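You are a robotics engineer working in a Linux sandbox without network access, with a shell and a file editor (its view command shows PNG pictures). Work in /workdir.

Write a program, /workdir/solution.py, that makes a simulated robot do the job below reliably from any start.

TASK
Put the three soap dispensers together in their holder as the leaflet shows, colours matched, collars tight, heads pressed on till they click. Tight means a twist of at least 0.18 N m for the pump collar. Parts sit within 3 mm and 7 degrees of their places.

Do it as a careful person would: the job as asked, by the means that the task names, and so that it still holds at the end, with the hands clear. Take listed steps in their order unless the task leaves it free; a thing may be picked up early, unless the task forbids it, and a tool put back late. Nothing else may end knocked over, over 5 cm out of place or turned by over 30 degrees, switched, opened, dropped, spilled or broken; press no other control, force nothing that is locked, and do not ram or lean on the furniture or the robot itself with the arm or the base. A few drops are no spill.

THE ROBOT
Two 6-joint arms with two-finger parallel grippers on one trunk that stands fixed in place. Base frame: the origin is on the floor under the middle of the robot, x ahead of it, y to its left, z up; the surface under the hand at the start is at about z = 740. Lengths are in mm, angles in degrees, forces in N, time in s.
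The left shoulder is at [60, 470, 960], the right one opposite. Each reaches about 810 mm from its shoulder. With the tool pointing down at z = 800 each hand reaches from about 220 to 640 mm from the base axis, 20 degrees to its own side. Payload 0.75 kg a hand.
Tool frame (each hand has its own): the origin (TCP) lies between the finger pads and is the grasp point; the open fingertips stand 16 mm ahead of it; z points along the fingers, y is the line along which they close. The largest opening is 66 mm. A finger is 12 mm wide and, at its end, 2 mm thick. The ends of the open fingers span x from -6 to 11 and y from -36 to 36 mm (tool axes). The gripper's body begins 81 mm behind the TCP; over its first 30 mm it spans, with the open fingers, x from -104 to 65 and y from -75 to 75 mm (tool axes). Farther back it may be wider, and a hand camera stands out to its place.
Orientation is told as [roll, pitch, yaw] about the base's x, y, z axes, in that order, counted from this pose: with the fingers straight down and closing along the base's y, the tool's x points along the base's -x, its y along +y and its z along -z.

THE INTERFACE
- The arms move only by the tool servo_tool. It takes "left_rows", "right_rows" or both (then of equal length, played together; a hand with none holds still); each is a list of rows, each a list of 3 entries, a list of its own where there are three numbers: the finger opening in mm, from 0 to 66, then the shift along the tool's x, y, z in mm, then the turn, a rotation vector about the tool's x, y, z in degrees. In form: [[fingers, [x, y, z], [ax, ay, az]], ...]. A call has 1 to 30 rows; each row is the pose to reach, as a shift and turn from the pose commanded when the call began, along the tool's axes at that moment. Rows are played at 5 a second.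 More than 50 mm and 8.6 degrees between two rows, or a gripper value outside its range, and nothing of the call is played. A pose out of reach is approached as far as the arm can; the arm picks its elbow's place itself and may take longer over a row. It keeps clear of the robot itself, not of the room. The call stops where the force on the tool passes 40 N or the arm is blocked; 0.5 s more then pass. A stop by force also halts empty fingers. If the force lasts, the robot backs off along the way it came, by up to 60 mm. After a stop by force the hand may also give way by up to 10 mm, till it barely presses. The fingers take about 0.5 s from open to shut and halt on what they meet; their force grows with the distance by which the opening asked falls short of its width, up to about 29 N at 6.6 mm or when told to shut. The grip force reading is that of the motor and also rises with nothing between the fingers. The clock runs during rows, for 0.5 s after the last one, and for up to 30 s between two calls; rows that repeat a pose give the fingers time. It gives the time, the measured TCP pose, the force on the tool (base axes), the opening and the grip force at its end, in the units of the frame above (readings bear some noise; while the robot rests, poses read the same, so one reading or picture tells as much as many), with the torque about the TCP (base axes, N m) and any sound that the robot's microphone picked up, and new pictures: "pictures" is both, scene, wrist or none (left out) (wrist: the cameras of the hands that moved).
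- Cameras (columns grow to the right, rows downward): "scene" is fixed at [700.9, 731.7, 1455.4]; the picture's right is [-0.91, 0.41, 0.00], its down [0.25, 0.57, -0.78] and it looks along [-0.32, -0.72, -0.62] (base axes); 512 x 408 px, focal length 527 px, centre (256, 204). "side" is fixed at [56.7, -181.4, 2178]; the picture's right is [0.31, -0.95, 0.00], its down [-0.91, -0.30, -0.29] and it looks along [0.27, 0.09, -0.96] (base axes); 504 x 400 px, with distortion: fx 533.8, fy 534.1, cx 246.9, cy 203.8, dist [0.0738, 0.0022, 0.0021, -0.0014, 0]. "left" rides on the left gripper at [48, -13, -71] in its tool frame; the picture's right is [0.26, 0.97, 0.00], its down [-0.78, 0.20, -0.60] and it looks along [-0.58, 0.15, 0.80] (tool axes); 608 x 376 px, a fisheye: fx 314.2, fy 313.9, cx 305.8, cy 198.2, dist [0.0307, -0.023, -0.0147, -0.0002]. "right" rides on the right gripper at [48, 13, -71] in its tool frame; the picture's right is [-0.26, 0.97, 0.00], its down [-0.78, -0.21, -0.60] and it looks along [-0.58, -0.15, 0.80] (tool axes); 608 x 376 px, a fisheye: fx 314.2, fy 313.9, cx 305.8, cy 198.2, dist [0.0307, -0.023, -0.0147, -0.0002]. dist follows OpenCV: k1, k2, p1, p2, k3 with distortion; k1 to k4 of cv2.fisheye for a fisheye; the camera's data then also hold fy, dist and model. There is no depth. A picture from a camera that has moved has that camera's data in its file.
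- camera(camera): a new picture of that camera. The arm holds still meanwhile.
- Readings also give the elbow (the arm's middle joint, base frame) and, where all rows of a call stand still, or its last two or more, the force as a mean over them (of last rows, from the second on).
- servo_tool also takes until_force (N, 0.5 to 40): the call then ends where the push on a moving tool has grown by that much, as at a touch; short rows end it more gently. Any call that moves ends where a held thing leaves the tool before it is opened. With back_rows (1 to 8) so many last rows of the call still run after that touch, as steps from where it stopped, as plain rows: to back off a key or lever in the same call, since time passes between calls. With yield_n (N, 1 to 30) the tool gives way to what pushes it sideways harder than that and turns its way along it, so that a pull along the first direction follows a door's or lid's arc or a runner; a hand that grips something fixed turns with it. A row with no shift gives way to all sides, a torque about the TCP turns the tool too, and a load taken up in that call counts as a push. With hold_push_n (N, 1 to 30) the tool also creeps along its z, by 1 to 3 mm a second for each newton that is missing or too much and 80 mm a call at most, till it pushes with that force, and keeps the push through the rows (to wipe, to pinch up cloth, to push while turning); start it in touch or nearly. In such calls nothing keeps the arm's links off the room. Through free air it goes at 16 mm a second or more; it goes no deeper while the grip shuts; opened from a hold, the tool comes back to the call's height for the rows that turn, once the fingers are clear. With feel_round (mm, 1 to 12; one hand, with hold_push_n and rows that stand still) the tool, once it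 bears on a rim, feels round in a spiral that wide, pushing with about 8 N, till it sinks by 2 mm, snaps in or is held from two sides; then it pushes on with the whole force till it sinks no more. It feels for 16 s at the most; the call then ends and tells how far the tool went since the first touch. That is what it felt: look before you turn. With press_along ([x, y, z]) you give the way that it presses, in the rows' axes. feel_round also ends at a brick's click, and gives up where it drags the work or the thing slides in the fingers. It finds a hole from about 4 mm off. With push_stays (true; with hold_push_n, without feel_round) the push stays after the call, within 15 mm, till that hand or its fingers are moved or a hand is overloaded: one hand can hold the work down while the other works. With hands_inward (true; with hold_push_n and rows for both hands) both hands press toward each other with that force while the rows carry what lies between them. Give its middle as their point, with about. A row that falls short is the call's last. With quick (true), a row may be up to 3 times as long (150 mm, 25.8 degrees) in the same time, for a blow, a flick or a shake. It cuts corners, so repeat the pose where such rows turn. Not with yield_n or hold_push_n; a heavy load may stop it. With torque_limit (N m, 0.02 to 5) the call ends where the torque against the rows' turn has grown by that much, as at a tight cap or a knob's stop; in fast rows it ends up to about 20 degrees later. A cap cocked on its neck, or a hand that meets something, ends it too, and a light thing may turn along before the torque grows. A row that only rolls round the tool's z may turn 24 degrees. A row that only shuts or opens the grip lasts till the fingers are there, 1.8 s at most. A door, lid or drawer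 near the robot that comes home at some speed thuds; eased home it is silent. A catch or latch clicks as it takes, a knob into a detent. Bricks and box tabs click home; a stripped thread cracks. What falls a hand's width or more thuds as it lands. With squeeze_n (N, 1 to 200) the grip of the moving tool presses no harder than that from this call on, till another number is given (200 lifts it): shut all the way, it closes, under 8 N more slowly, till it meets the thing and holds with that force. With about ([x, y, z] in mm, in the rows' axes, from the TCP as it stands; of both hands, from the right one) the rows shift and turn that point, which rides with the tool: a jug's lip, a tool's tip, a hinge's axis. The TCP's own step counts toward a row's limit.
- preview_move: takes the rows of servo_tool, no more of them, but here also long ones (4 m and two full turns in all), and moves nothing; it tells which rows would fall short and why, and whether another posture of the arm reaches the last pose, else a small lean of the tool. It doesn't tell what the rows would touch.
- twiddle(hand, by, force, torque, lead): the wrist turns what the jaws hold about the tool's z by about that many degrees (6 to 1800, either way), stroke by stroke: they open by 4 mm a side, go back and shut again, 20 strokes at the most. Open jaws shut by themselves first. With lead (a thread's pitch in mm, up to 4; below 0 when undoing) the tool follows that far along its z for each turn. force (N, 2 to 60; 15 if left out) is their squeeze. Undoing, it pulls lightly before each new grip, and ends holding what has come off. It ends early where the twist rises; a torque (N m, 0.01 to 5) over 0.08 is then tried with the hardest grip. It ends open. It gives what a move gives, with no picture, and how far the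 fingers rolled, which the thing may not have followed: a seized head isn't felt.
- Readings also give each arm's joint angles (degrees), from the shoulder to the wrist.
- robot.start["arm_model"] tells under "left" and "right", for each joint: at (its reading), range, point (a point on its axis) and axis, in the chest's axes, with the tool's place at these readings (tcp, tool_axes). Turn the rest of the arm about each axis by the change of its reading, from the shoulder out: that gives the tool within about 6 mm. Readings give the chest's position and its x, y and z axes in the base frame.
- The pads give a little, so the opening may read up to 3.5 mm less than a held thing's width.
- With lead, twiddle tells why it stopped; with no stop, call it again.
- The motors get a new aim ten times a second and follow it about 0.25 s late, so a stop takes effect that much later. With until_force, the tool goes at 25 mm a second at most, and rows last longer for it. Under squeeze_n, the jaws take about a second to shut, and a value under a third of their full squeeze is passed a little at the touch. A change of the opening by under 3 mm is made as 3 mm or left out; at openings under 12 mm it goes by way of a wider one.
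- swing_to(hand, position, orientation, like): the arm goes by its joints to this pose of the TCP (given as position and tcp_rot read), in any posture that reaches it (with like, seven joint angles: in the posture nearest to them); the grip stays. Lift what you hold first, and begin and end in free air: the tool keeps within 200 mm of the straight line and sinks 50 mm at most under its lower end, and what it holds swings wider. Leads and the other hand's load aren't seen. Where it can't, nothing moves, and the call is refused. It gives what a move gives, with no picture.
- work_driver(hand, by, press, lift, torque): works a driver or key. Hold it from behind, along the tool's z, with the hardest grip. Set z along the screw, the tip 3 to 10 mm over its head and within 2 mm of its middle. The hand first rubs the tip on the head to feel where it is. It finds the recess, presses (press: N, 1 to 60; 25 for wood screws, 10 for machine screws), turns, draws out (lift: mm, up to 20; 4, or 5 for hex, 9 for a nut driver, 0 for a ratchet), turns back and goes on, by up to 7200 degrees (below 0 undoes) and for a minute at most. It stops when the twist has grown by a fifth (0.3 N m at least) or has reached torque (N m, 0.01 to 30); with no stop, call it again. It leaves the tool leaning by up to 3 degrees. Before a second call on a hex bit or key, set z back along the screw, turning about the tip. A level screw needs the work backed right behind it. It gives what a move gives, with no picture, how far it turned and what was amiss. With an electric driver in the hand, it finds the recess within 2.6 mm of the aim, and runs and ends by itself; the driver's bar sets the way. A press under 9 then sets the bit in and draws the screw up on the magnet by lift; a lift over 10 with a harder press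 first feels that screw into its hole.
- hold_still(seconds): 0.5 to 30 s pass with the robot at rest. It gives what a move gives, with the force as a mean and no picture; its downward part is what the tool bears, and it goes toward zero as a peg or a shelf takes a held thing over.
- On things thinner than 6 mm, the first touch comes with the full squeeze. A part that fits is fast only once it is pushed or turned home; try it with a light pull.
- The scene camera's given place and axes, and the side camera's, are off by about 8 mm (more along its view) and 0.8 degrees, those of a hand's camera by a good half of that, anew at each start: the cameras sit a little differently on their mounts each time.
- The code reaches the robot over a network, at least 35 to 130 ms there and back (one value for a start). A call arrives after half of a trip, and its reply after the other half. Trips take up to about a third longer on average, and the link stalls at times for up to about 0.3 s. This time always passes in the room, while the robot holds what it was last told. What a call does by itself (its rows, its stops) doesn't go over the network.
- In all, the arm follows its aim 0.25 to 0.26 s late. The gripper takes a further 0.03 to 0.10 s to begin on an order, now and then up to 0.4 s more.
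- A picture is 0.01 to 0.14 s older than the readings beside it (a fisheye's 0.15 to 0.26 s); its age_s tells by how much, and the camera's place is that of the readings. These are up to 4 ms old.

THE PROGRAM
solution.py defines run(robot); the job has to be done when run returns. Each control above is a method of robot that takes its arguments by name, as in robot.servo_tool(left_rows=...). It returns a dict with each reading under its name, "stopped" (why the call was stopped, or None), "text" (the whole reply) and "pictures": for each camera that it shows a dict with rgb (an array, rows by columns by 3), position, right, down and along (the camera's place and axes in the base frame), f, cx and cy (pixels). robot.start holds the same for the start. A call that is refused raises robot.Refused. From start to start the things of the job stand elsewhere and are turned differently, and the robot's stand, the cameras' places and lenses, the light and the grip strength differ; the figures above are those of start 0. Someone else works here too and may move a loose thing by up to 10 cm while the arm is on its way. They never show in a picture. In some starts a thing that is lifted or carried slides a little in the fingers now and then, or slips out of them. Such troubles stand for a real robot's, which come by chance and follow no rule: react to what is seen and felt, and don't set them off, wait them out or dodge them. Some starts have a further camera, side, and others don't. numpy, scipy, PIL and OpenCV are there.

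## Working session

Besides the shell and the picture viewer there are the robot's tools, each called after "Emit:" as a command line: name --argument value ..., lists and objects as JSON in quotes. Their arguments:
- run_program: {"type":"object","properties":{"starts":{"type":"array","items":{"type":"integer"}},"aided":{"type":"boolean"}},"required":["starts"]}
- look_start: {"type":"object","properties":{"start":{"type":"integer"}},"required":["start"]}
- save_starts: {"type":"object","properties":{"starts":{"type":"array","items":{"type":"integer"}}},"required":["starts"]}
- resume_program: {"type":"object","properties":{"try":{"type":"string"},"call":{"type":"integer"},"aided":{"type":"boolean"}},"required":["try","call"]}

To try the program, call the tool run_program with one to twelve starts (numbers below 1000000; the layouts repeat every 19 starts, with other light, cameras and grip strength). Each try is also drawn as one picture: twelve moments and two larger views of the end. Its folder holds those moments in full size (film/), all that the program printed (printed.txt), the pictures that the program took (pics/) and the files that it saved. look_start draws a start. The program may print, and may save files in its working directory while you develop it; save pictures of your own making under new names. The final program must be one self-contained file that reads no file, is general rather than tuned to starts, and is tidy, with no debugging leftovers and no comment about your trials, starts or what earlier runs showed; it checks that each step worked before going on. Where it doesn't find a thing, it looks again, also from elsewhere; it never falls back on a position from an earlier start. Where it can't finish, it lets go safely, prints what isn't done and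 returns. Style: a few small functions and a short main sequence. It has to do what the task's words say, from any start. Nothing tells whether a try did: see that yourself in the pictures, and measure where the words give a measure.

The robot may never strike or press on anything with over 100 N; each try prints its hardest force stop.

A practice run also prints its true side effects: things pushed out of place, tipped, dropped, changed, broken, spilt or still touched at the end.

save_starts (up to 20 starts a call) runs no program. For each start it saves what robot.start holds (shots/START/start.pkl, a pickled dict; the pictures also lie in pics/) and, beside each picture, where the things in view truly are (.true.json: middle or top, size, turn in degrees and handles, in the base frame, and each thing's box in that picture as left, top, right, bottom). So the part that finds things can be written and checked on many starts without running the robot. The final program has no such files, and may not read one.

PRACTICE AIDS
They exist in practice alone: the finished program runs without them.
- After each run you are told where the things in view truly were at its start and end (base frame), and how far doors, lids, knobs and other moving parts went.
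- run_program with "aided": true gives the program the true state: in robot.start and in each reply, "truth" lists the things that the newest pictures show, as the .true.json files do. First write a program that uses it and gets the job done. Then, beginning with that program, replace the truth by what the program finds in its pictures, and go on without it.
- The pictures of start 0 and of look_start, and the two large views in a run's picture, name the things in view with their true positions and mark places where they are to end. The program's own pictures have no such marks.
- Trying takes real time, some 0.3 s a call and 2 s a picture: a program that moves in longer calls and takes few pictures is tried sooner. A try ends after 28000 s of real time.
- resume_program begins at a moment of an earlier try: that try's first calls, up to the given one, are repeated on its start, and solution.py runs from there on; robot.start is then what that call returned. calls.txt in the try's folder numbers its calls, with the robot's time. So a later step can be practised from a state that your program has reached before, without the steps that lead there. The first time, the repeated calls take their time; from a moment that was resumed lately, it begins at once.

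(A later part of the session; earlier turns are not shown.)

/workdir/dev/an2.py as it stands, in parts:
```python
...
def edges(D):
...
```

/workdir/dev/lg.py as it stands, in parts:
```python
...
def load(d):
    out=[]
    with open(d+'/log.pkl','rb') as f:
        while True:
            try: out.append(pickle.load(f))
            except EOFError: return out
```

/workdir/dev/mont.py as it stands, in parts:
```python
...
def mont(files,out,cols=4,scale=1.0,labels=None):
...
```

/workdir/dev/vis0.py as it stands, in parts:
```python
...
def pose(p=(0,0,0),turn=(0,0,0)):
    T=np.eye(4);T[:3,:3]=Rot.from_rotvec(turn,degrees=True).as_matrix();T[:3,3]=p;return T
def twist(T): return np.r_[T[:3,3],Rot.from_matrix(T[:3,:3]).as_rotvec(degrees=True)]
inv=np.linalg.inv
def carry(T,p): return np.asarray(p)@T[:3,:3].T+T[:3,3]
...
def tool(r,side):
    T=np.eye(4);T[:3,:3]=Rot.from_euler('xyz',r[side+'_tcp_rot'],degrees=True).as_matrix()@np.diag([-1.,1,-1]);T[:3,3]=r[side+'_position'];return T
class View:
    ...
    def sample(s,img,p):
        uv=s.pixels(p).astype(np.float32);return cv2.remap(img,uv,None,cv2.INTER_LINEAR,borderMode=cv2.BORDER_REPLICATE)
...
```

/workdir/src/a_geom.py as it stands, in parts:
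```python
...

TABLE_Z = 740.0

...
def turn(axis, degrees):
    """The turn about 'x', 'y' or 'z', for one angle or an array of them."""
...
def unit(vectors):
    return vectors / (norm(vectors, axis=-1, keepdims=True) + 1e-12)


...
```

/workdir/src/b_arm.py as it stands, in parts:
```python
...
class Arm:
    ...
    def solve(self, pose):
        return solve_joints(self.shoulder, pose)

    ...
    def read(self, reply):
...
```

```bash
cd /workdir && cat dev/rec.py dev/lg.py dev/mont.py dev/vis0.py dev/an2.py dev/an3.py; cat solution.py | tail -80; ls runs runs/005_start2 runs/006*
```

```text
import pickle as _pickle
class Recorder:
    def __init__(s,robot):
        s._r=robot; s.start=robot.start; s.Refused=robot.Refused; s._f=open('log.pkl','wb'); s.n=0; s._dump('start',{},robot.start); global REC; REC=s
    def _dump(s,name,kw,r):
        _pickle.dump(dict(n=s.n,name=name,kw=kw,r={k:(v if k!='pictures' else {c:{a:b for a,b in p.items() if a!='rgb'} for c,p in v.items()}) for k,v in r.items()}),s._f); s._f.flush()
        s.clock=r.get('clock',getattr(s,'__dict__').get('clock',0))
    def note(s,**kw): _pickle.dump(dict(n=s.n,name='note',**kw),s._f); s._f.flush()
    def __getattr__(s,name):
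        def call(**kw):
            s.n+=1; r=getattr(s._r,name)(**kw); s._dump(name,kw,r); s.last=r; return r
        return call
def say(*a):
    with open('out.txt','a') as f, np.printoptions(precision=2,suppress=True,linewidth=200): print(f'[{REC.n} {REC.clock:.0f}]',*[round(x,2) if isinstance(x,float) else x for x in a],file=f)
import pickle, numpy as np
np.set_printoptions(linewidth=220,suppress=True,precision=2)
def load(d):
    out=[]
    with open(d+'/log.pkl','rb') as f:
        while True:
            try: out.append(pickle.load(f))
            except EOFError: return out
import sys
from PIL import Image, ImageDraw
def mont(files,out,cols=4,scale=1.0,labels=None):
    ims=[Image.open(f).convert('RGB') if isinstance(f,str) else Image.fromarray(f) for f in files]
    ims=[i.resize((int(i.width*scale),int(i.height*scale)),Image.LANCZOS) for i in ims]
    w=max(i.width for i in ims);h=max(i.height for i in ims)
    rows=(len(ims)+cols-1)//cols
    M=Image.new('RGB',(w*cols,h*rows))
    for k,i in enumerate(ims):
        M.paste(i,((k%cols)*w,(k//cols)*h))
        l=labels[k] if labels else (files[k] if isinstance(files[k],str) else str(k))
        ImageDraw.Draw(M).text(((k%cols)*w+3,(k//cols)*h+3),str(l)[-40:],fill=(255,255,0))
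    M.save(out)
if __name__=='__main__':
    mont(sys.argv[4:],sys.argv[1],int(sys.argv[2]),float(sys.argv[3]))
import numpy as np, cv2, pickle
from scipy.spatial.transform import Rotation as Rot
from scipy.spatial import ConvexHull
np.set_printoptions(linewidth=200,suppress=True,precision=2)
def pose(p=(0,0,0),turn=(0,0,0)):
    T=np.eye(4);T[:3,:3]=Rot.from_rotvec(turn,degrees=True).as_matrix();T[:3,3]=p;return T
def twist(T): return np.r_[T[:3,3],Rot.from_matrix(T[:3,:3]).as_rotvec(degrees=True)]
inv=np.linalg.inv
def carry(T,p): return np.asarray(p)@T[:3,:3].T+T[:3,3]
def unit(v): return v/np.linalg.norm(v,axis=-1,keepdims=True)
def tool(r,side):
    T=np.eye(4);T[:3,:3]=Rot.from_euler('xyz',r[side+'_tcp_rot'],degrees=True).as_matrix()@np.diag([-1.,1,-1]);T[:3,3]=r[side+'_position'];return T
class View:
    def __init__(s,pic):
        s.pic=pic;s.rgb=pic['rgb'].astype(np.float32);T=np.eye(4)
        T[:3,:3]=Rot.from_matrix(np.c_[pic['right'],pic['down'],pic['along']]).as_matrix();T[:3,3]=pic['position'];s.T=T;s.T0=T.copy()
        s.f=np.array([pic['f'],pic.get('fy',pic['f'])]);s.c=np.array([pic['cx'],pic['cy']])-.5;s.k=np.array(pic['dist'][:4])
    def pixels(s,p):
        r=np.hypot(p[...,0],p[...,1])+1e-9;a=np.arctan2(r,p[...,2]);b=np.minimum(a,1.2)**2
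        return p[...,:2]*(a*(1+b*np.polyval(s.k[::-1],b))/r)[...,None]*s.f+s.c
    def rays(s,uv):
        m=(np.asarray(uv,float)-s.c)/s.f;r=np.linalg.norm(m,axis=-1)+1e-9;g=np.linspace(0,1.25,200)
        a=np.interp(r,g*(1+g*g*np.polyval(s.k[::-1],g*g)),g)
        return np.concatenate([m*(np.sin(a)/r)[...,None],np.cos(a)[...,None]],-1)
    def sample(s,img,p):
        uv=s.pixels(p).astype(np.float32);return cv2.remap(img,uv,None,cv2.INTER_LINEAR,borderMode=cv2.BORDER_REPLICATE)
    def inside(s,p,m=3):
        uv=s.pixels(p);h,w=s.rgb.shape[:2];return (uv[:,0]>m)&(uv[:,1]>m)&(uv[:,0]<w-m)&(uv[:,1]<h-m)&(unit(p)[:,2]>.52)
def box(x0,x1,y0,y1,z0,z1): return np.array([[x,y,z] for x in (x0,x1) for y in (y0,y1) for z in (z0,z1)],float)
def hidden(p,solid,slack=.3):
    eq=ConvexHull(solid).equations;d=p@eq[:,:3].T;t=-(eq[:,3]+slack)/np.where(abs(d)<1e-9,1e-9,d)
    return np.where(d<0,t,0).max(1).clip(0)<np.where(d>0,t,1).min(1).clip(None,1)
def draw(v,pts,scale=2,col=(0,255,0),img=None):
    im=cv2.resize(v.pic['rgb'],None,fx=scale,fy=scale,interpolation=cv2.INTER_CUBIC) if img is None else img
    for u in (v.pixels(pts)+.5)*scale-.5:
        x,y=np.round(u).astype(int)
        if 0<=y<im.shape[0] and 0<=x<im.shape[1]: im[y,x]=col
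    return im
import sys; sys.path.insert(0,'dev')
from vis0 import *
from mont import mont
from scipy.optimize import least_squares
names='ystep zstep pitch pw py0 py1 sw sy0 sy1 ztop yb'.split()
D0=np.array([-24,20,80,27,-14,40,23,-42,-34,34,50.])
def edges(D):
    ys,zs,pi,pw,p0,p1,sw,s0,s1,zt,yb=D;out=[]
    def rect(x0,x1,y0,y1,z,sg,skip=()):
        c=np.array([[x0,y0,z],[x1,y0,z],[x1,y1,z],[x0,y1,z]]);nn=[[0,-1,0],[1,0,0],[0,1,0],[-1,0,0]]
        for k in range(4):
            if k in skip: continue
            a,b=c[k],c[(k+1)%4];L=np.linalg.norm(b-a);n=40 if L>150 else 10 if L>35 else 4 if L>15 else 1
            for t in (np.arange(n)+1)/(n+1): out.append(np.r_[a+t*(b-a),(b-a)/L,sg*np.array(nn[k])])
    rect(-125,125,ys,yb,zt,1);rect(-125,125,-50,ys,zs,1,(2,))
    for x in (-pi,0,pi): rect(x-pw,x+pw,p0,p1,zt,-1);rect(x-sw,x+sw,s0,s1,zs,-1)
    rect(-125,125,-50,yb,0,1)
    return np.array(out),[box(-125,125,ys,yb,0,zt),box(-125,125,-50,yb,0,zs)]
def setup(v,M,D):
    E,sol=edges(D);p=carry(M,E[:,:3]);n=unit(np.cross(p,E[:,3:6]@M[:3,:3].T))
    o=E[:,6:].copy();o[E[:,2]==0]=[0,0,-1]
    n*=np.sign((n*(o@M[:3,:3].T)).sum(1))[:,None]
    ok=v.inside(p)
    for s in sol: ok&=~hidden(p,carry(M,s))
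    return E,p,n,ok
def match(v,M,D,rng):
    E,p,n,ok=setup(v,M,D);s=np.arange(-rng-1,rng+1.01,.5)
    rays=unit(p)[:,None]+n[:,None]*s[None,:,None]/314
    pr=v.sample(v.g,rays);g=pr[:,:-2]-pr[:,2:];s=s[1:-1]
    ok&=v.sample(v.fing,rays).max(1)<.5 if rng<6 else v.sample(v.fing,p[None])[0]<.5
    k=(g*np.exp(-.5*(s/rng)**2))[:,1:-1].argmax(1)+1;i=np.arange(len(g));a,b,c=g[i,k-1],g[i,k],g[i,k+1]
    off=s[k]+.25*np.clip((a-c)/(a-2*b+c-1e-6),-2,2);ok&=b>4
    return ok,n,off
def fit(v,M,D,rngs):
    for rng in rngs:
        ok,n,off=match(v,M,D,rng);P=edges(D)[0][ok,:3];n=n[ok];off=off[ok]
        r=least_squares(lambda x:np.r_[(unit(carry(M@pose(x[:3],x[3:]),P))*n).sum(1)*314-off,x*.1],np.zeros(6),loss='cauchy',f_scale=rng/5)
        M=M@pose(r.x[:3],r.x[3:])
    return M,ok.sum(),np.median(abs(r.fun[:-6]))
def coarse(v,M,D):
    E,p,n,ok=setup(v,M,D);p=p[ok];n=n[ok];best=[]
    g=cv2.GaussianBlur(v.g,(0,0),2);G=np.array([[a,b,0] for a in np.arange(-9,9.1,.6) for b in np.arange(-9,9.1,.6)])
    for rz in (-6,-3,0,3,6):
        R=(Rot.from_rotvec(G,degrees=True)*Rot.from_rotvec(unit(p.mean(0))*rz,degrees=True)).as_matrix()
        a=np.einsum('kij,nj->kni',R,unit(p)-n*2/314);b=np.einsum('kij,nj->kni',R,unit(p)+n*2/314)
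        sc=(np.clip(v.sample(g,a)-v.sample(g,b),-25,25)*(v.sample(v.fing,b)<.5)).sum(1);best.append((sc.max(),R[sc.argmax()]))
    T=np.eye(4);T[:3,:3]=max(best,key=lambda b:b[0])[1];return T@M
if __name__=='__main__':
    V=[]
    for s in (0,2,9):
        L=pickle.load(open(f'runs/003_start{s}/log.pkl','rb'))
        for side in ('left','right'):
            ls=[l for l in L if l['tag']=='cal' and l['side']==side]
            mx=np.percentile([l['r']['pictures'][side]['rgb'].max(2) for l in ls],70,axis=0)
            fing=cv2.dilate((mx<62).astype(np.float32),np.ones((5,5)))
            for l in ls:
                v=View(l['r']['pictures'][side]);v.fing=fing;v.g=cv2.GaussianBlur(v.rgb[...,1],(0,0),.7);v.l=l;v.s=s;v.side=side
                h=[t for t in L[1]['r']['truth'] if 'holder' in t['name']][0];v.H=pose([*h['centre'][:2],740],[0,0,h['yaw']])
                v.M=coarse(v,inv(v.T)@v.H,D0);v.M,v.n,v.e=fit(v,v.M,D0,(10,8,5,5));V.append(v)
    D=D0.copy()
    for it,rng in enumerate((5,4,3,3,2,2)):
        A=np.eye(len(D))*1e-3;b=np.zeros(len(D))
        for v in V:
            v.M,v.n,v.e=fit(v,v.M,D,(rng,))
            ok,n,off=match(v,v.M,D,rng)
            f=lambda x,P:(unit(carry(v.M@pose(x[:3],x[3:]),P[ok,:3]))*n[ok]).sum(1)*314-off[ok]
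            if v is V[0]: P0=edges(D)[0];Pd=[edges(D+.01*e)[0] for e in np.eye(len(D))]
            r=f(np.zeros(6),P0);w=1/np.sqrt(1+(r/(rng/3))**2)
            Jp=np.array([(f(.01*e,P0)-r)/.01 for e in np.eye(6)]).T*w[:,None];Jd=np.array([(f(np.zeros(6),P)-r)/.01 for P in Pd]).T*w[:,None]
            Jd-=Jp@np.linalg.lstsq(Jp,Jd,rcond=None)[0];A+=Jd.T@Jd;b+=Jd.T@(r*w)
        D-=np.linalg.solve(A,b);print(dict(zip(names,D.round(2).tolist())),np.median([v.e for v in V]))
    for v in V:
        v.M,v.n,v.e=fit(v,v.M,D,(6,4,3,2,2));v.T=v.H@inv(v.M)
    print(np.array([v.e for v in V]))
    pickle.dump([dict(s=v.s,side=v.side,T=v.T,T0=v.T0,H=v.H,e=v.e,n=v.n,l={k:(x if k!='r' else {a:b for a,b in x.items() if a!='pictures'}) for k,x in v.l.items()}) for v in V],open('dev/cal.pkl','wb'))
    ims=[]
    for v in V[3::34]:
        E,p,n,ok=setup(v,v.M,D);ims.append(draw(v,p[ok],1.6))
    mont(ims,'v/a.png',2)
import sys; sys.path.insert(0,'dev')
from vis0 import *
from an1 import fk,ik
from scipy.optimize import least_squares
C=pickle.load(open('dev/cal.pkl','rb'))
def FK(side,q):
    p,R,J=fk(side,q);T=np.eye(4);T[:3,:3]=R;T[:3,3]=p;return T
for s in (0,2,9):
  for side in ('left','right'):
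    V=[c for c in C if c['s']==s and c['side']==side]
    prev=None
    for c in V:
        c['tool']=tool(c['l']['r'],side);c['q']=ik(side,c['tool'][:3,3],c['tool'][:3,:3]);c['dq']=np.sign(c['q']-prev) if prev is not None else np.zeros(6);prev=c['q']
        c['T']=pose([0,0,10.4])@c['T']
    V=[c for c in V if c['e']<.25]
    print(s,side,len(V),'mount',twist(inv(V[0]['tool'])@V[0]['T0']))
    if s==0:
      for c in V[::2]:
        Tt=c['T']@inv(c['T0'])@c['tool']
        print('  q',c['q'].round(0),'tcp err',(Tt-c['tool'])[:3,3].round(1),'rot base',twist(Tt@inv(c['tool']))[3:].round(1),'tool',twist(inv(c['tool'])@Tt)[3:].round(1))
    def grav(c):
        q=np.radians(c['q']);J=fk(side,c['q'])[2];z=c['tool'][:3,2]
        return (J[:3]+np.cross(J[3:].T,-110*z).T)[2]/np.array([1,450,300,90,90,1])
    for name,n,f in [('none',0,lambda x,c:np.zeros(6)),('off',6,lambda x,c:x),('off+grav',12,lambda x,c:x[:6]+x[6:]*grav(c)),('off+gain',12,lambda x,c:x[:6]+x[6:]*(c['q']-V[0]['q'])/57),('off+back',12,lambda x,c:x[:6]+x[6:]*c['dq']),('off+grav+back',18,lambda x,c:x[:6]+x[6:12]*grav(c)+x[12:]*c['dq'])]:
        def res(x,raw=False):
            out=[]
            for c in V:
                P=pose([x[0],x[1],x[2]],[0,0,x[3]])@FK(side,c['q']+f(x[10:],c))@inv(FK(side,c['q']))@c['T0']@pose(x[4:7],x[7:10])
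                out.append(twist(inv(c['H'])@P@inv(c['T'])@c['H']))
            out=np.array(out)
            return out if raw else np.r_[(out*[1,1,1,4,4,4]).ravel(),x[:4]*[2,2,2,3],x[4:10]*[.3,.3,.3,2,2,2],x[10:]*.3]
        r=least_squares(res,np.zeros(10+n),loss='soft_l1')
        print('  ',name,'rms',np.sqrt((res(r.x,1)**2).mean(0)),'base',r.x[:4].round(1),'he',r.x[4:10].round(1),r.x[10:].round(1))
    def line(self, start, goal, speed):
        """Joint angles, one set a row, that take the tool straight to the goal and ease it in."""
        first, last = self.solve(start), self.solve(goal)
        if np.isnan(last).any():
            raise Trouble(f"out of the {self.side} arm's reach")
        along = self.forward(np.linspace(first, last, 9))
        swing = norm(twist(inv(along[:-1]) @ along[1:])[:, 3:], axis=1).max() * 8
        count = int(np.ceil(1.5 * max(norm((goal - start)[:3, 3]) / (speed / 5), swing / 7, 0.5)))
        share = np.arange(1, count + 1)[:, None] / count
        share = share ** 2 * (3 - 2 * share)
        poses = self.forward(first + share * (last - first))
        poses[:, :3, 3] = start[:3, 3] + share * (goal - start)[:3, 3]
        path = self.solve(poses)
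        return np.where(in_range(path)[:, None], path, first + share * (last - first))

    def move(self, goal, speed=200.0, within=None):
        """Go straight to a pose in free air, and correct until the tool is within so many mm of it."""
        self.play(self.line(self.pose, goal, speed), learn=within is not None)
        for _ in range(5 if within else 0):
            if norm((goal - self.pose)[:3, 3] * [1, 1, 0.5]) < within:
                break
            self.play([self.solve(goal)], learn=True)

    def fingers(self, opening, **options):
        self.opening = float(opening)
        rows = [[self.opening, [0, 0, 0], [0, 0, 0]]] * 3
        return self.read(self.robot.servo_tool(**{f"{self.side}_rows": rows}, **options))


def camera_pose(picture):
    pose = shift(*picture["position"])
    axes = np.column_stack([picture["right"], picture["down"], picture["along"]])
    pose[:3, :3] = Rotation.from_matrix(axes).as_matrix()
    return pose


import pickle as _pickle
class Recorder:
    def __init__(s,robot):
        s._r=robot; s.start=robot.start; s.Refused=robot.Refused; s._f=open('log.pkl','wb'); s.n=0; s._dump('start',{},robot.start); global REC; REC=s
    def _dump(s,name,kw,r):
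        _pickle.dump(dict(n=s.n,name=name,kw=kw,r={k:(v if k!='pictures' else {c:{a:b for a,b in p.items() if a!='rgb'} for c,p in v.items()}) for k,v in r.items()}),s._f); s._f.flush()
        s.clock=r.get('clock',getattr(s,'__dict__').get('clock',0))
    def note(s,**kw): _pickle.dump(dict(n=s.n,name='note',**kw),s._f); s._f.flush()
    def __getattr__(s,name):
        def call(**kw):
            s.n+=1; r=getattr(s._r,name)(**kw); s._dump(name,kw,r); s.last=r; return r
        return call
def say(*a):
    with open('out.txt','a') as f, np.printoptions(precision=2,suppress=True,linewidth=200): print(f'[{REC.n} {REC.clock:.0f}]',*[round(x,2) if isinstance(x,float) else x for x in a],file=f)
def tp(p,yaw=0,tilt=0): return shift(*p)@turn('z',yaw)@turn('y',-tilt)@DOWN
def raw(A,qs,tag,**kw):
    poses=A.forward(np.array(qs));rows=[[A.opening,r[:3],r[3:]] for r in twist(inv(A.commanded)@poses).tolist()]
    r=A.read(A.robot.servo_tool(right_rows=rows,**kw));A.commanded=poses[-1]
    REC.note(tag=tag,qc=qs[-1],q=A.motors,qr=np.array(r['right_joint angles'])[[0,1,3,4,5,6]],F=A.force,M=A.torque,T=A.reading,C=A.commanded,stopped=r['stopped'])
def run(robot):
    robot=Recorder(robot)
    L=Arm(robot,'left'); A=Arm(robot,'right')
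    A.offsets=np.array([-0.3,0,-0.1,1,0.4,-0.7])
    L.move(tp([300,450,1000]))
    A.opening=45
    A.move(tp([424,-110,880],-2))
    q0=A.solve(A.commanded)
    for d in np.r_[np.arange(0,2.5,.07),np.arange(2.5,-1,-.07)]:
        raw(A,[q0+d*np.array([1,-1,1,1,1,1])],'sweep')
    rng=np.random.default_rng(0)
    for k in range(14):
        q=q0+rng.uniform(-1,1,6)
        raw(A,[q]+[q+(-1)**(i//2)*(1-i/12)*np.array([.5,1.4,1.1,.4,.5,.5]) for i in range(13)],'dither')
    for k in range(8): raw(A,[q],'same')
    A.move(tp([424,-110,800],-2),speed=80,within=1)
    A.move(tp([424,-110,771],-2),speed=50,within=1)
    A.fingers(0)
    q0=A.solve(A.commanded)
    for j,a in ((0,.4),(3,.7),(4,.4),(5,.6)):
        for d in (1,2,3,4,2,0,-2,-4,0): raw(A,[q0+d*a*np.eye(6)[j]]*2,f'j{j+1}')
    C=A.commanded
    for d in (2,4,6,8,10,12,14,16,18,20,16,12,8,4,0,-4,-8,-12,-16,0): raw(A,[A.solve(raised(C,-d))]*2,'z')
    A.fingers(45)
    A.move(tp([424,-110,880],-2))
runs:
002_start0
003_start0
003_start2
003_start9
004_start2
005_start2
006_start2

runs/005_start2:
calls.txt
film
film.png
log.pkl
out.txt
pics
printed.txt
solution.py

runs/006_start2:
calls.txt
film
film.png
log.pkl
pics
printed.txt
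solution.py
```

View /workdir/start0/pics/000_scene.png

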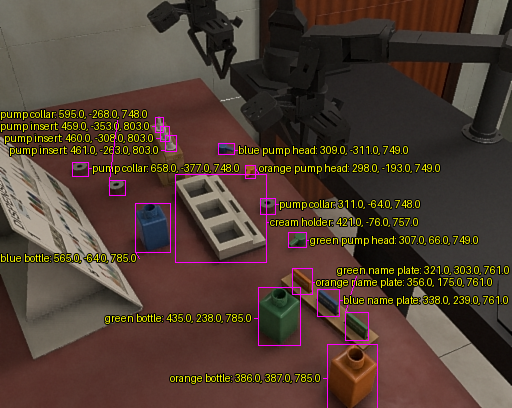

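```bash
cd /workdir && python dev/mont.py v/a.png 2 1.3 runs/005_start2/pics/{116,118,122,127}_left.png; cat shots/2/pics/000_scene.true.json | head -c 3000; ls runs/004_start2/pics | tr '\n' ' '
```

```text
{"time_s": 0.0, "things": [{"name": "cream holder", "centre": [410.0, -69.0, 757.0], "size": [250.0, 100.0, 34.0], "yaw": -92.0, "tilt": 0, "foot_top_z": [740.0, 774.0], "box": [192, 198, 301, 293]}, {"name": "orange bottle", "centre": [583.0, 168.0, 785.0], "size": [50.0, 50.0, 90.0], "yaw": -177.0, "tilt": 0, "foot_top_z": [740.0, 830.0], "box": [354, 197, 388, 236]}, {"name": "pump insert", "centre": [533.0, -282.0, 803.0], "size": [25.0, 25.0, 102.0], "yaw": 57.0, "tilt": 0, "foot_top_z": [752.0, 854.0], "box": [209, 326, 223, 347]}, {"name": "orange name plate", "centre": [357.0, 178.0, 761.0], "size": [44.0, 6.0, 34.0], "yaw": -108.0, "tilt": 0, "foot_top_z": [744.0, 778.0], "box": [290, 162, 306, 176]}, {"name": "green bottle", "centre": [458.0, 412.0, 785.0], "size": [50.0, 50.0, 90.0], "yaw": -123.0, "tilt": 0, "foot_top_z": [740.0, 830.0], "box": [368, 120, 397, 154]}, {"name": "pump insert", "centre": [509.0, -320.0, 803.0], "size": [25.0, 25.0, 102.0], "yaw": 57.0, "tilt": 0, "foot_top_z": [752.0, 854.0], "box": [185, 332, 199, 352]}, {"name": "green name plate", "centre": [398.0, 303.0, 761.0], "size": [44.0, 6.0, 34.0], "yaw": -108.0, "tilt": 0, "foot_top_z": [744.0, 778.0], "box": [332, 144, 347, 158]}, {"name": "blue bottle", "centre": [487.0, 275.0, 785.0], "size": [50.0, 50.0, 90.0], "yaw": 163.0, "tilt": 0, "foot_top_z": [740.0, 830.0], "box": [347, 152, 378, 189]}, {"name": "pump insert", "centre": [484.0, -358.0, 803.0], "size": [25.0, 25.0, 102.0], "yaw": 57.0, "tilt": 0, "foot_top_z": [752.0, 854.0], "box": [160, 337, 174, 358]}, {"name": "blue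 name plate", "centre": [377.0, 240.0, 761.0], "size": [44.0, 6.0, 34.0], "yaw": -108.0, "tilt": 0, "foot_top_z": [744.0, 778.0], "box": [311, 153, 327, 167]}, {"name": "pump collar", "centre": [307.0, -366.0, 748.0], "size": [33.0, 33.0, 17.0], "yaw": 36.0, "tilt": 0, "foot_top_z": [740.0, 757.0], "box": [107, 293, 126, 311]}, {"name": "orange pump head", "centre": [270.0, -169.0, 749.0], "size": [24.0, 46.0, 19.0], "yaw": -139.0, "tilt": 0, "foot_top_z": [740.0, 759.0], "box": [170, 224, 181, 244]}, {"name": "pump collar", "centre": [519.0, -114.0, 748.0], "size": [33.0, 33.0, 17.0], "yaw": -68.0, "tilt": 0, "foot_top_z": [740.0, 757.0], "box": [262, 276, 278, 294]}, {"name": "green pump head", "centre": [327.0, -239.0, 749.0], "size": [24.0, 46.0, 19.0], "yaw": 159.0, "tilt": 0, "foot_top_z": [740.0, 759.0], "box": [158, 261, 178, 277]}, {"name": "pump collar", "centre": [392.0, -332.0, 748.0], "size": [33.0, 33.0, 17.0], "yaw": 155.0, "tilt": 0, "foot_top_z": [740.0, 757.0], "box": [145, 308, 163, 326]}, {"name": "blue pump head", "centre": [304.0, -38.0, 749.0], "size": [24.0, 46.0, 19.0], "yaw": 22.0, "tilt": 0, "foot_top_z": [740.0, 759.0], "box": [220, 200, 232, 216]}]}000_left.json 000_left.png 000_right.json 000_right.png 000_scene.json 000_scene.png 000_side.json 000_side.png 002_right.json 002_right.png 003_right.json 003_right.png 005_right.json 005_right.png 006_right.json 006_right.png 009_right.json 009_right.png 012_right.json 012_right.png 013_right.json 013_right.png 014_right.json 014_right.png 016_right.json 016_right.png 017_right.json 017_right.png 019_right.json 019_right.png 020_right.json 020_right.png 022_right.json 022_right.png 023_right.json 023_right.png 025_right.json 025_right.png 026_right.json 026_right.png 034_right.json 034_right.png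 034_scene.json 034_scene.png 037_right.json 037_right.png 037_scene.json 037_scene.png 040_right.json 040_right.png 040_scene.json 040_scene.png 042_left.json 042_left.png 043_left.json 043_left.png 045_left.json 045_left.png 046_left.json 046_left.png 049_left.json 049_left.png 050_left.json 050_left.png 051_left.json 051_left.png 052_left.json 052_left.png 055_left.json 055_left.png 
```

View /workdir/v/a.png

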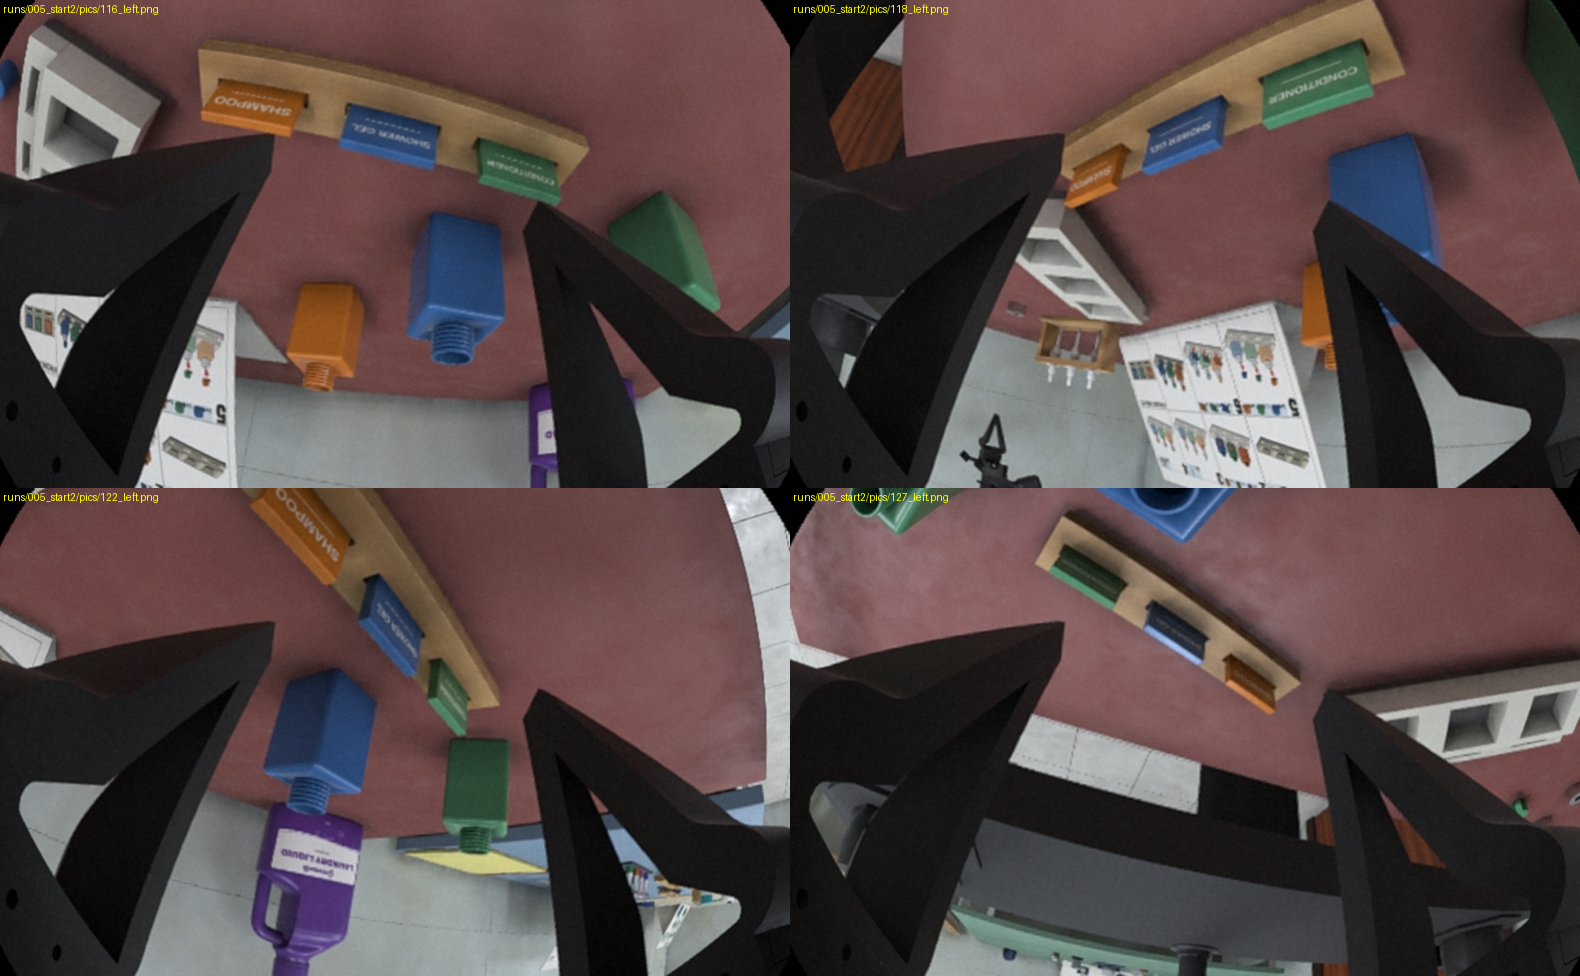

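```bash
cd /workdir && cat > dev/crop4.py <<'E'
import sys; sys.path.insert(0,'dev')
from vis0 import *
from mont import mont
L=pickle.load(open('runs/004_start2/log.pkl','rb'))
ims=[];lab=[]
for i in (1,3,4,6,8,9,11,12,13,33,34,40):
    l=L[i];ims.append(l['r']['pictures'][l['side']]['rgb'][:260,100:500]);lab.append(i)
mont(ims,'v/a.png',4,1.1,lab)
E
python dev/crop4.py
```

```text
(no output)
```

View /workdir/v/a.png

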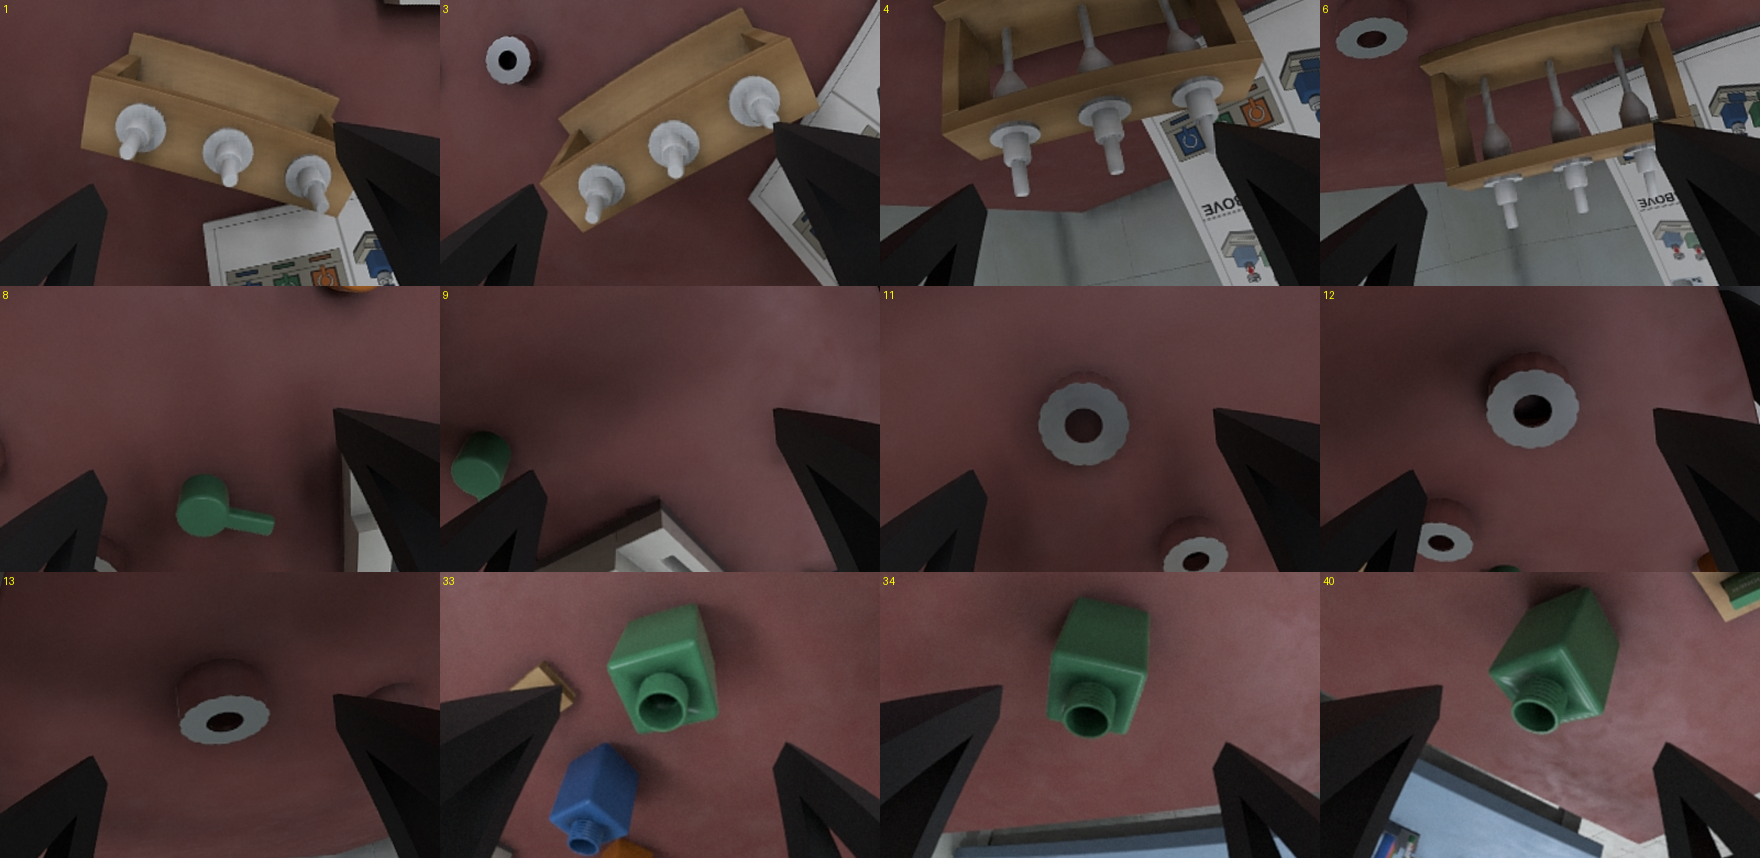

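```bash
cd /workdir && cat > src/c_shape.py <<'E'
# ---------------------------------------------------------------- shapes

def block(xs, ys, zs, bevel=0.0):
    corners = np.array(list(itertools.product(xs, ys, zs)), float)
    inward = np.sign(corners.mean(0) - corners) * bevel
    return np.concatenate([corners + inward * (1 - axis) for axis in np.eye(3)])


def lathe(*profile):
    """The corners of a round solid, from pairs of radius and height."""
    return np.concatenate([turn("z", np.arange(0, 360, 15))[:, :3, :3] @ [r, 0, z] for r, z in profile])


def rectangle(x0, x1, y0, y1, z):
    return np.array([[x0, y0, z], [x1, y0, z], [x1, y1, z], [x0, y1, z]], float)


def edge_marks(start, end, outward, face, other_face, spacing):
    count = int(np.ceil(norm(end - start) / spacing))
    return [[start + (end - start) * (k + 0.5) / count, unit(end - start), outward, face, other_face]
            for k in range(count)]


class Shape:
    """Convex solids, with marks along their edges.

    A mark holds a point, the edge's direction, the way out of the solid and the two faces' normals.
    A shape with rims is known in pictures by these outlines of its top faces, any other by its silhouette.
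    """

    def __init__(self, *solids, rims=(), spacing=4.0):
        self.solids, marks, rim_marks = [], [], []
        for corners in solids:
            hull = ConvexHull(corners)
            self.solids.append(np.unique(hull.equations.round(5), axis=0))
            for one, neighbours in enumerate(hull.neighbors):
                for other in neighbours[neighbours > one]:
                    faces = hull.equations[[one, other], :3]
                    if faces[0] @ faces[1] < 0.9999:
                        ends = corners[np.intersect1d(hull.simplices[one], hull.simplices[other])]
                        marks += edge_marks(*ends, faces.sum(0), *faces, spacing)
        for rim in rims:
            for start, end in zip(rim, np.roll(rim, -1, 0)):
                rim_marks += edge_marks(start, end, np.cross(end - start, UP), UP, 0 * UP, spacing)
        self.points = np.concatenate([np.array(marks)[:, 0], np.unique(np.concatenate(solids), axis=0)])
        self.marks = np.array(rim_marks or marks)
        self.middle = (self.points.min(0) + self.points.max(0)) / 2
        self.radius = norm(self.points - self.middle, axis=1).max()

    def distance(self, points):
        return np.min([(planes[:, :3] @ points.T + planes[:, 3:]).max(0) for planes in self.solids], 0)

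    def hides(self, eye, points, margin):
        """Which points lie behind the solids, grown by the margin, as seen from the eye."""
        hidden, rays = np.zeros(len(points), bool), points - eye
        near = norm(np.cross(unit(rays), self.middle - eye), axis=1) < self.radius + margin + 1
        for planes in self.solids if near.any() else []:
            slope = planes[:, :3] @ rays[near].T + 1e-9
            share = (margin - planes[:, 3] - planes[:, :3] @ eye)[:, None] / slope
            enters = np.where(slope < 0, share, 0).max(0, initial=0)
            hidden[near] |= enters < np.where(slope > 0, share, 1).min(0, initial=1)
        return hidden


E
sed -i 's/^TABLE_Z = 740.0/TABLE_Z = 740.0\nUP = np.array([0.0, 0.0, 1.0])/' src/a_geom.py
cat > dev/fing.py <<'E'
import sys,pickle; sys.path.insert(0,'dev')
from mont import mont
exec(open('src/a_geom.py').read()+open('src/b_arm.py').read()+open('src/c_shape.py').read())
L=pickle.load(open('runs/003_start0/log.pkl','rb'))
ims=[]
for l in L:
    if l['tag']=='fing' and l['side']=='right':
        im=l['r']['pictures']['right']['rgb'];ims.append((255*(im/255)**.45).astype(np.uint8));print(l['r']['right_gripper_width'])
ls=[l['r']['pictures']['right']['rgb'] for l in L if l['tag']=='cal' and l['side']=='right']
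ims[-1]=np.clip(np.mean(ls,0)*3,0,255).astype(np.uint8)
mont(ims,'v/a.png',3,1)
E
python dev/fing.py
```

```text
65.9
44.9
25.0
10.1
0.0
65.9
```

View /workdir/v/a.png

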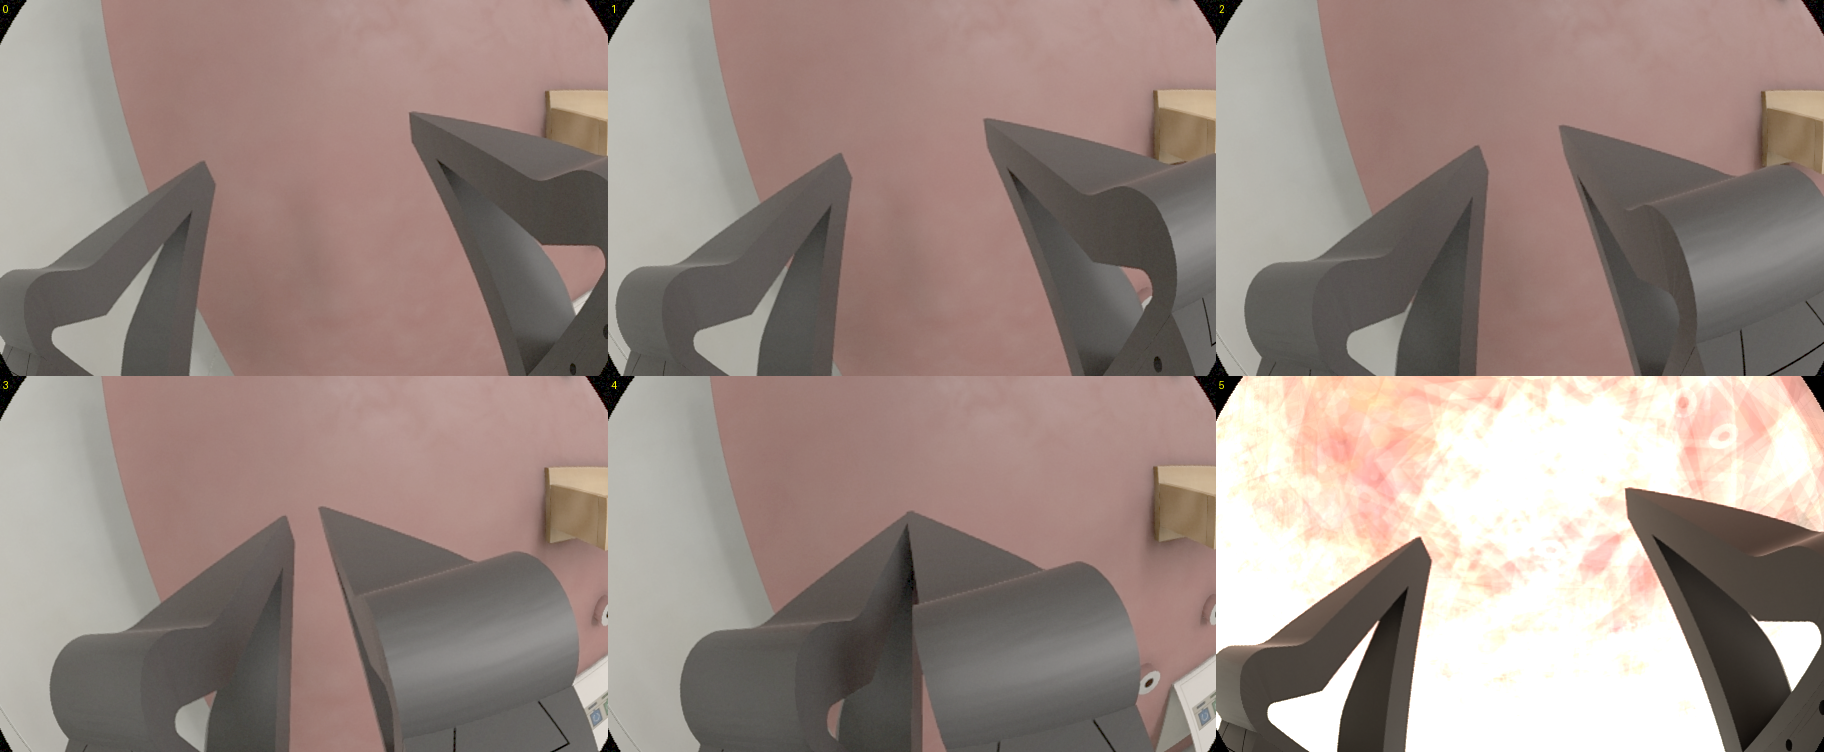

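```bash
cd /workdir && cat > dev/fing2.py <<'E'
import sys,pickle; sys.path.insert(0,'dev')
from vis0 import *
from mont import mont
L=pickle.load(open('runs/003_start0/log.pkl','rb'))
l=[l for l in L if l['tag']=='fing' and l['side']=='right'][0]
v=View(l['r']['pictures']['right']);E=inv(tool(l['r'],'right'))@v.T@pose([-2.2,1.1,.7],[-.1,.2,.1]);print(twist(E))
ims=[]
for y in (33,-33):
    X,Z=np.meshgrid(np.arange(-40,50,.125),np.arange(25,-80,-.125))
    p=carry(inv(E),np.stack([X,X*0+y,Z],-1));im=(255*(v.sample(v.rgb,p)/255)**.4).astype(np.uint8)
    im[40::80]=0;im[:,::80]=0;im[200]=255;im[:,320]=255;ims.append(im)
mont(ims,'v/a.png',2)
def tri(obs):
    A=np.zeros((3,3));b=np.zeros(3)
    for uv,w,s in obs:
        d=E[:3,:3]@v.rays(np.array(uv,float));c=E[:3,3].copy();d[1]*=s;c[1]=c[1]*s-w/2
        M=np.eye(3)-np.outer(d,d);A+=M;b+=M@c
    return np.linalg.solve(A,b)
print('ridge end',tri([((53,269),66,-1),((668-608,266),45,-1),((1170-608,171),45,1),((1320-1216,260),25,-1),((1732-1216,177),25,1),((129,631-376),10,-1),((475,562-376),10,1),((762-608,628-376),0,-1),((1042-608,570-376),0,1)]))
print('knuckle outer',tri([((1790-1216,164),25,1),((519,552-376),10,1),((1079-608,562-376),0,1)]))
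E
python dev/fing2.py
```

```text
[ 47.76  11.11 -71.14 -26.02 -33.27 100.74]
ridge end [ 19.75  22.59 -38.43]
knuckle outer [ 30.25  21.65 -50.61]
```

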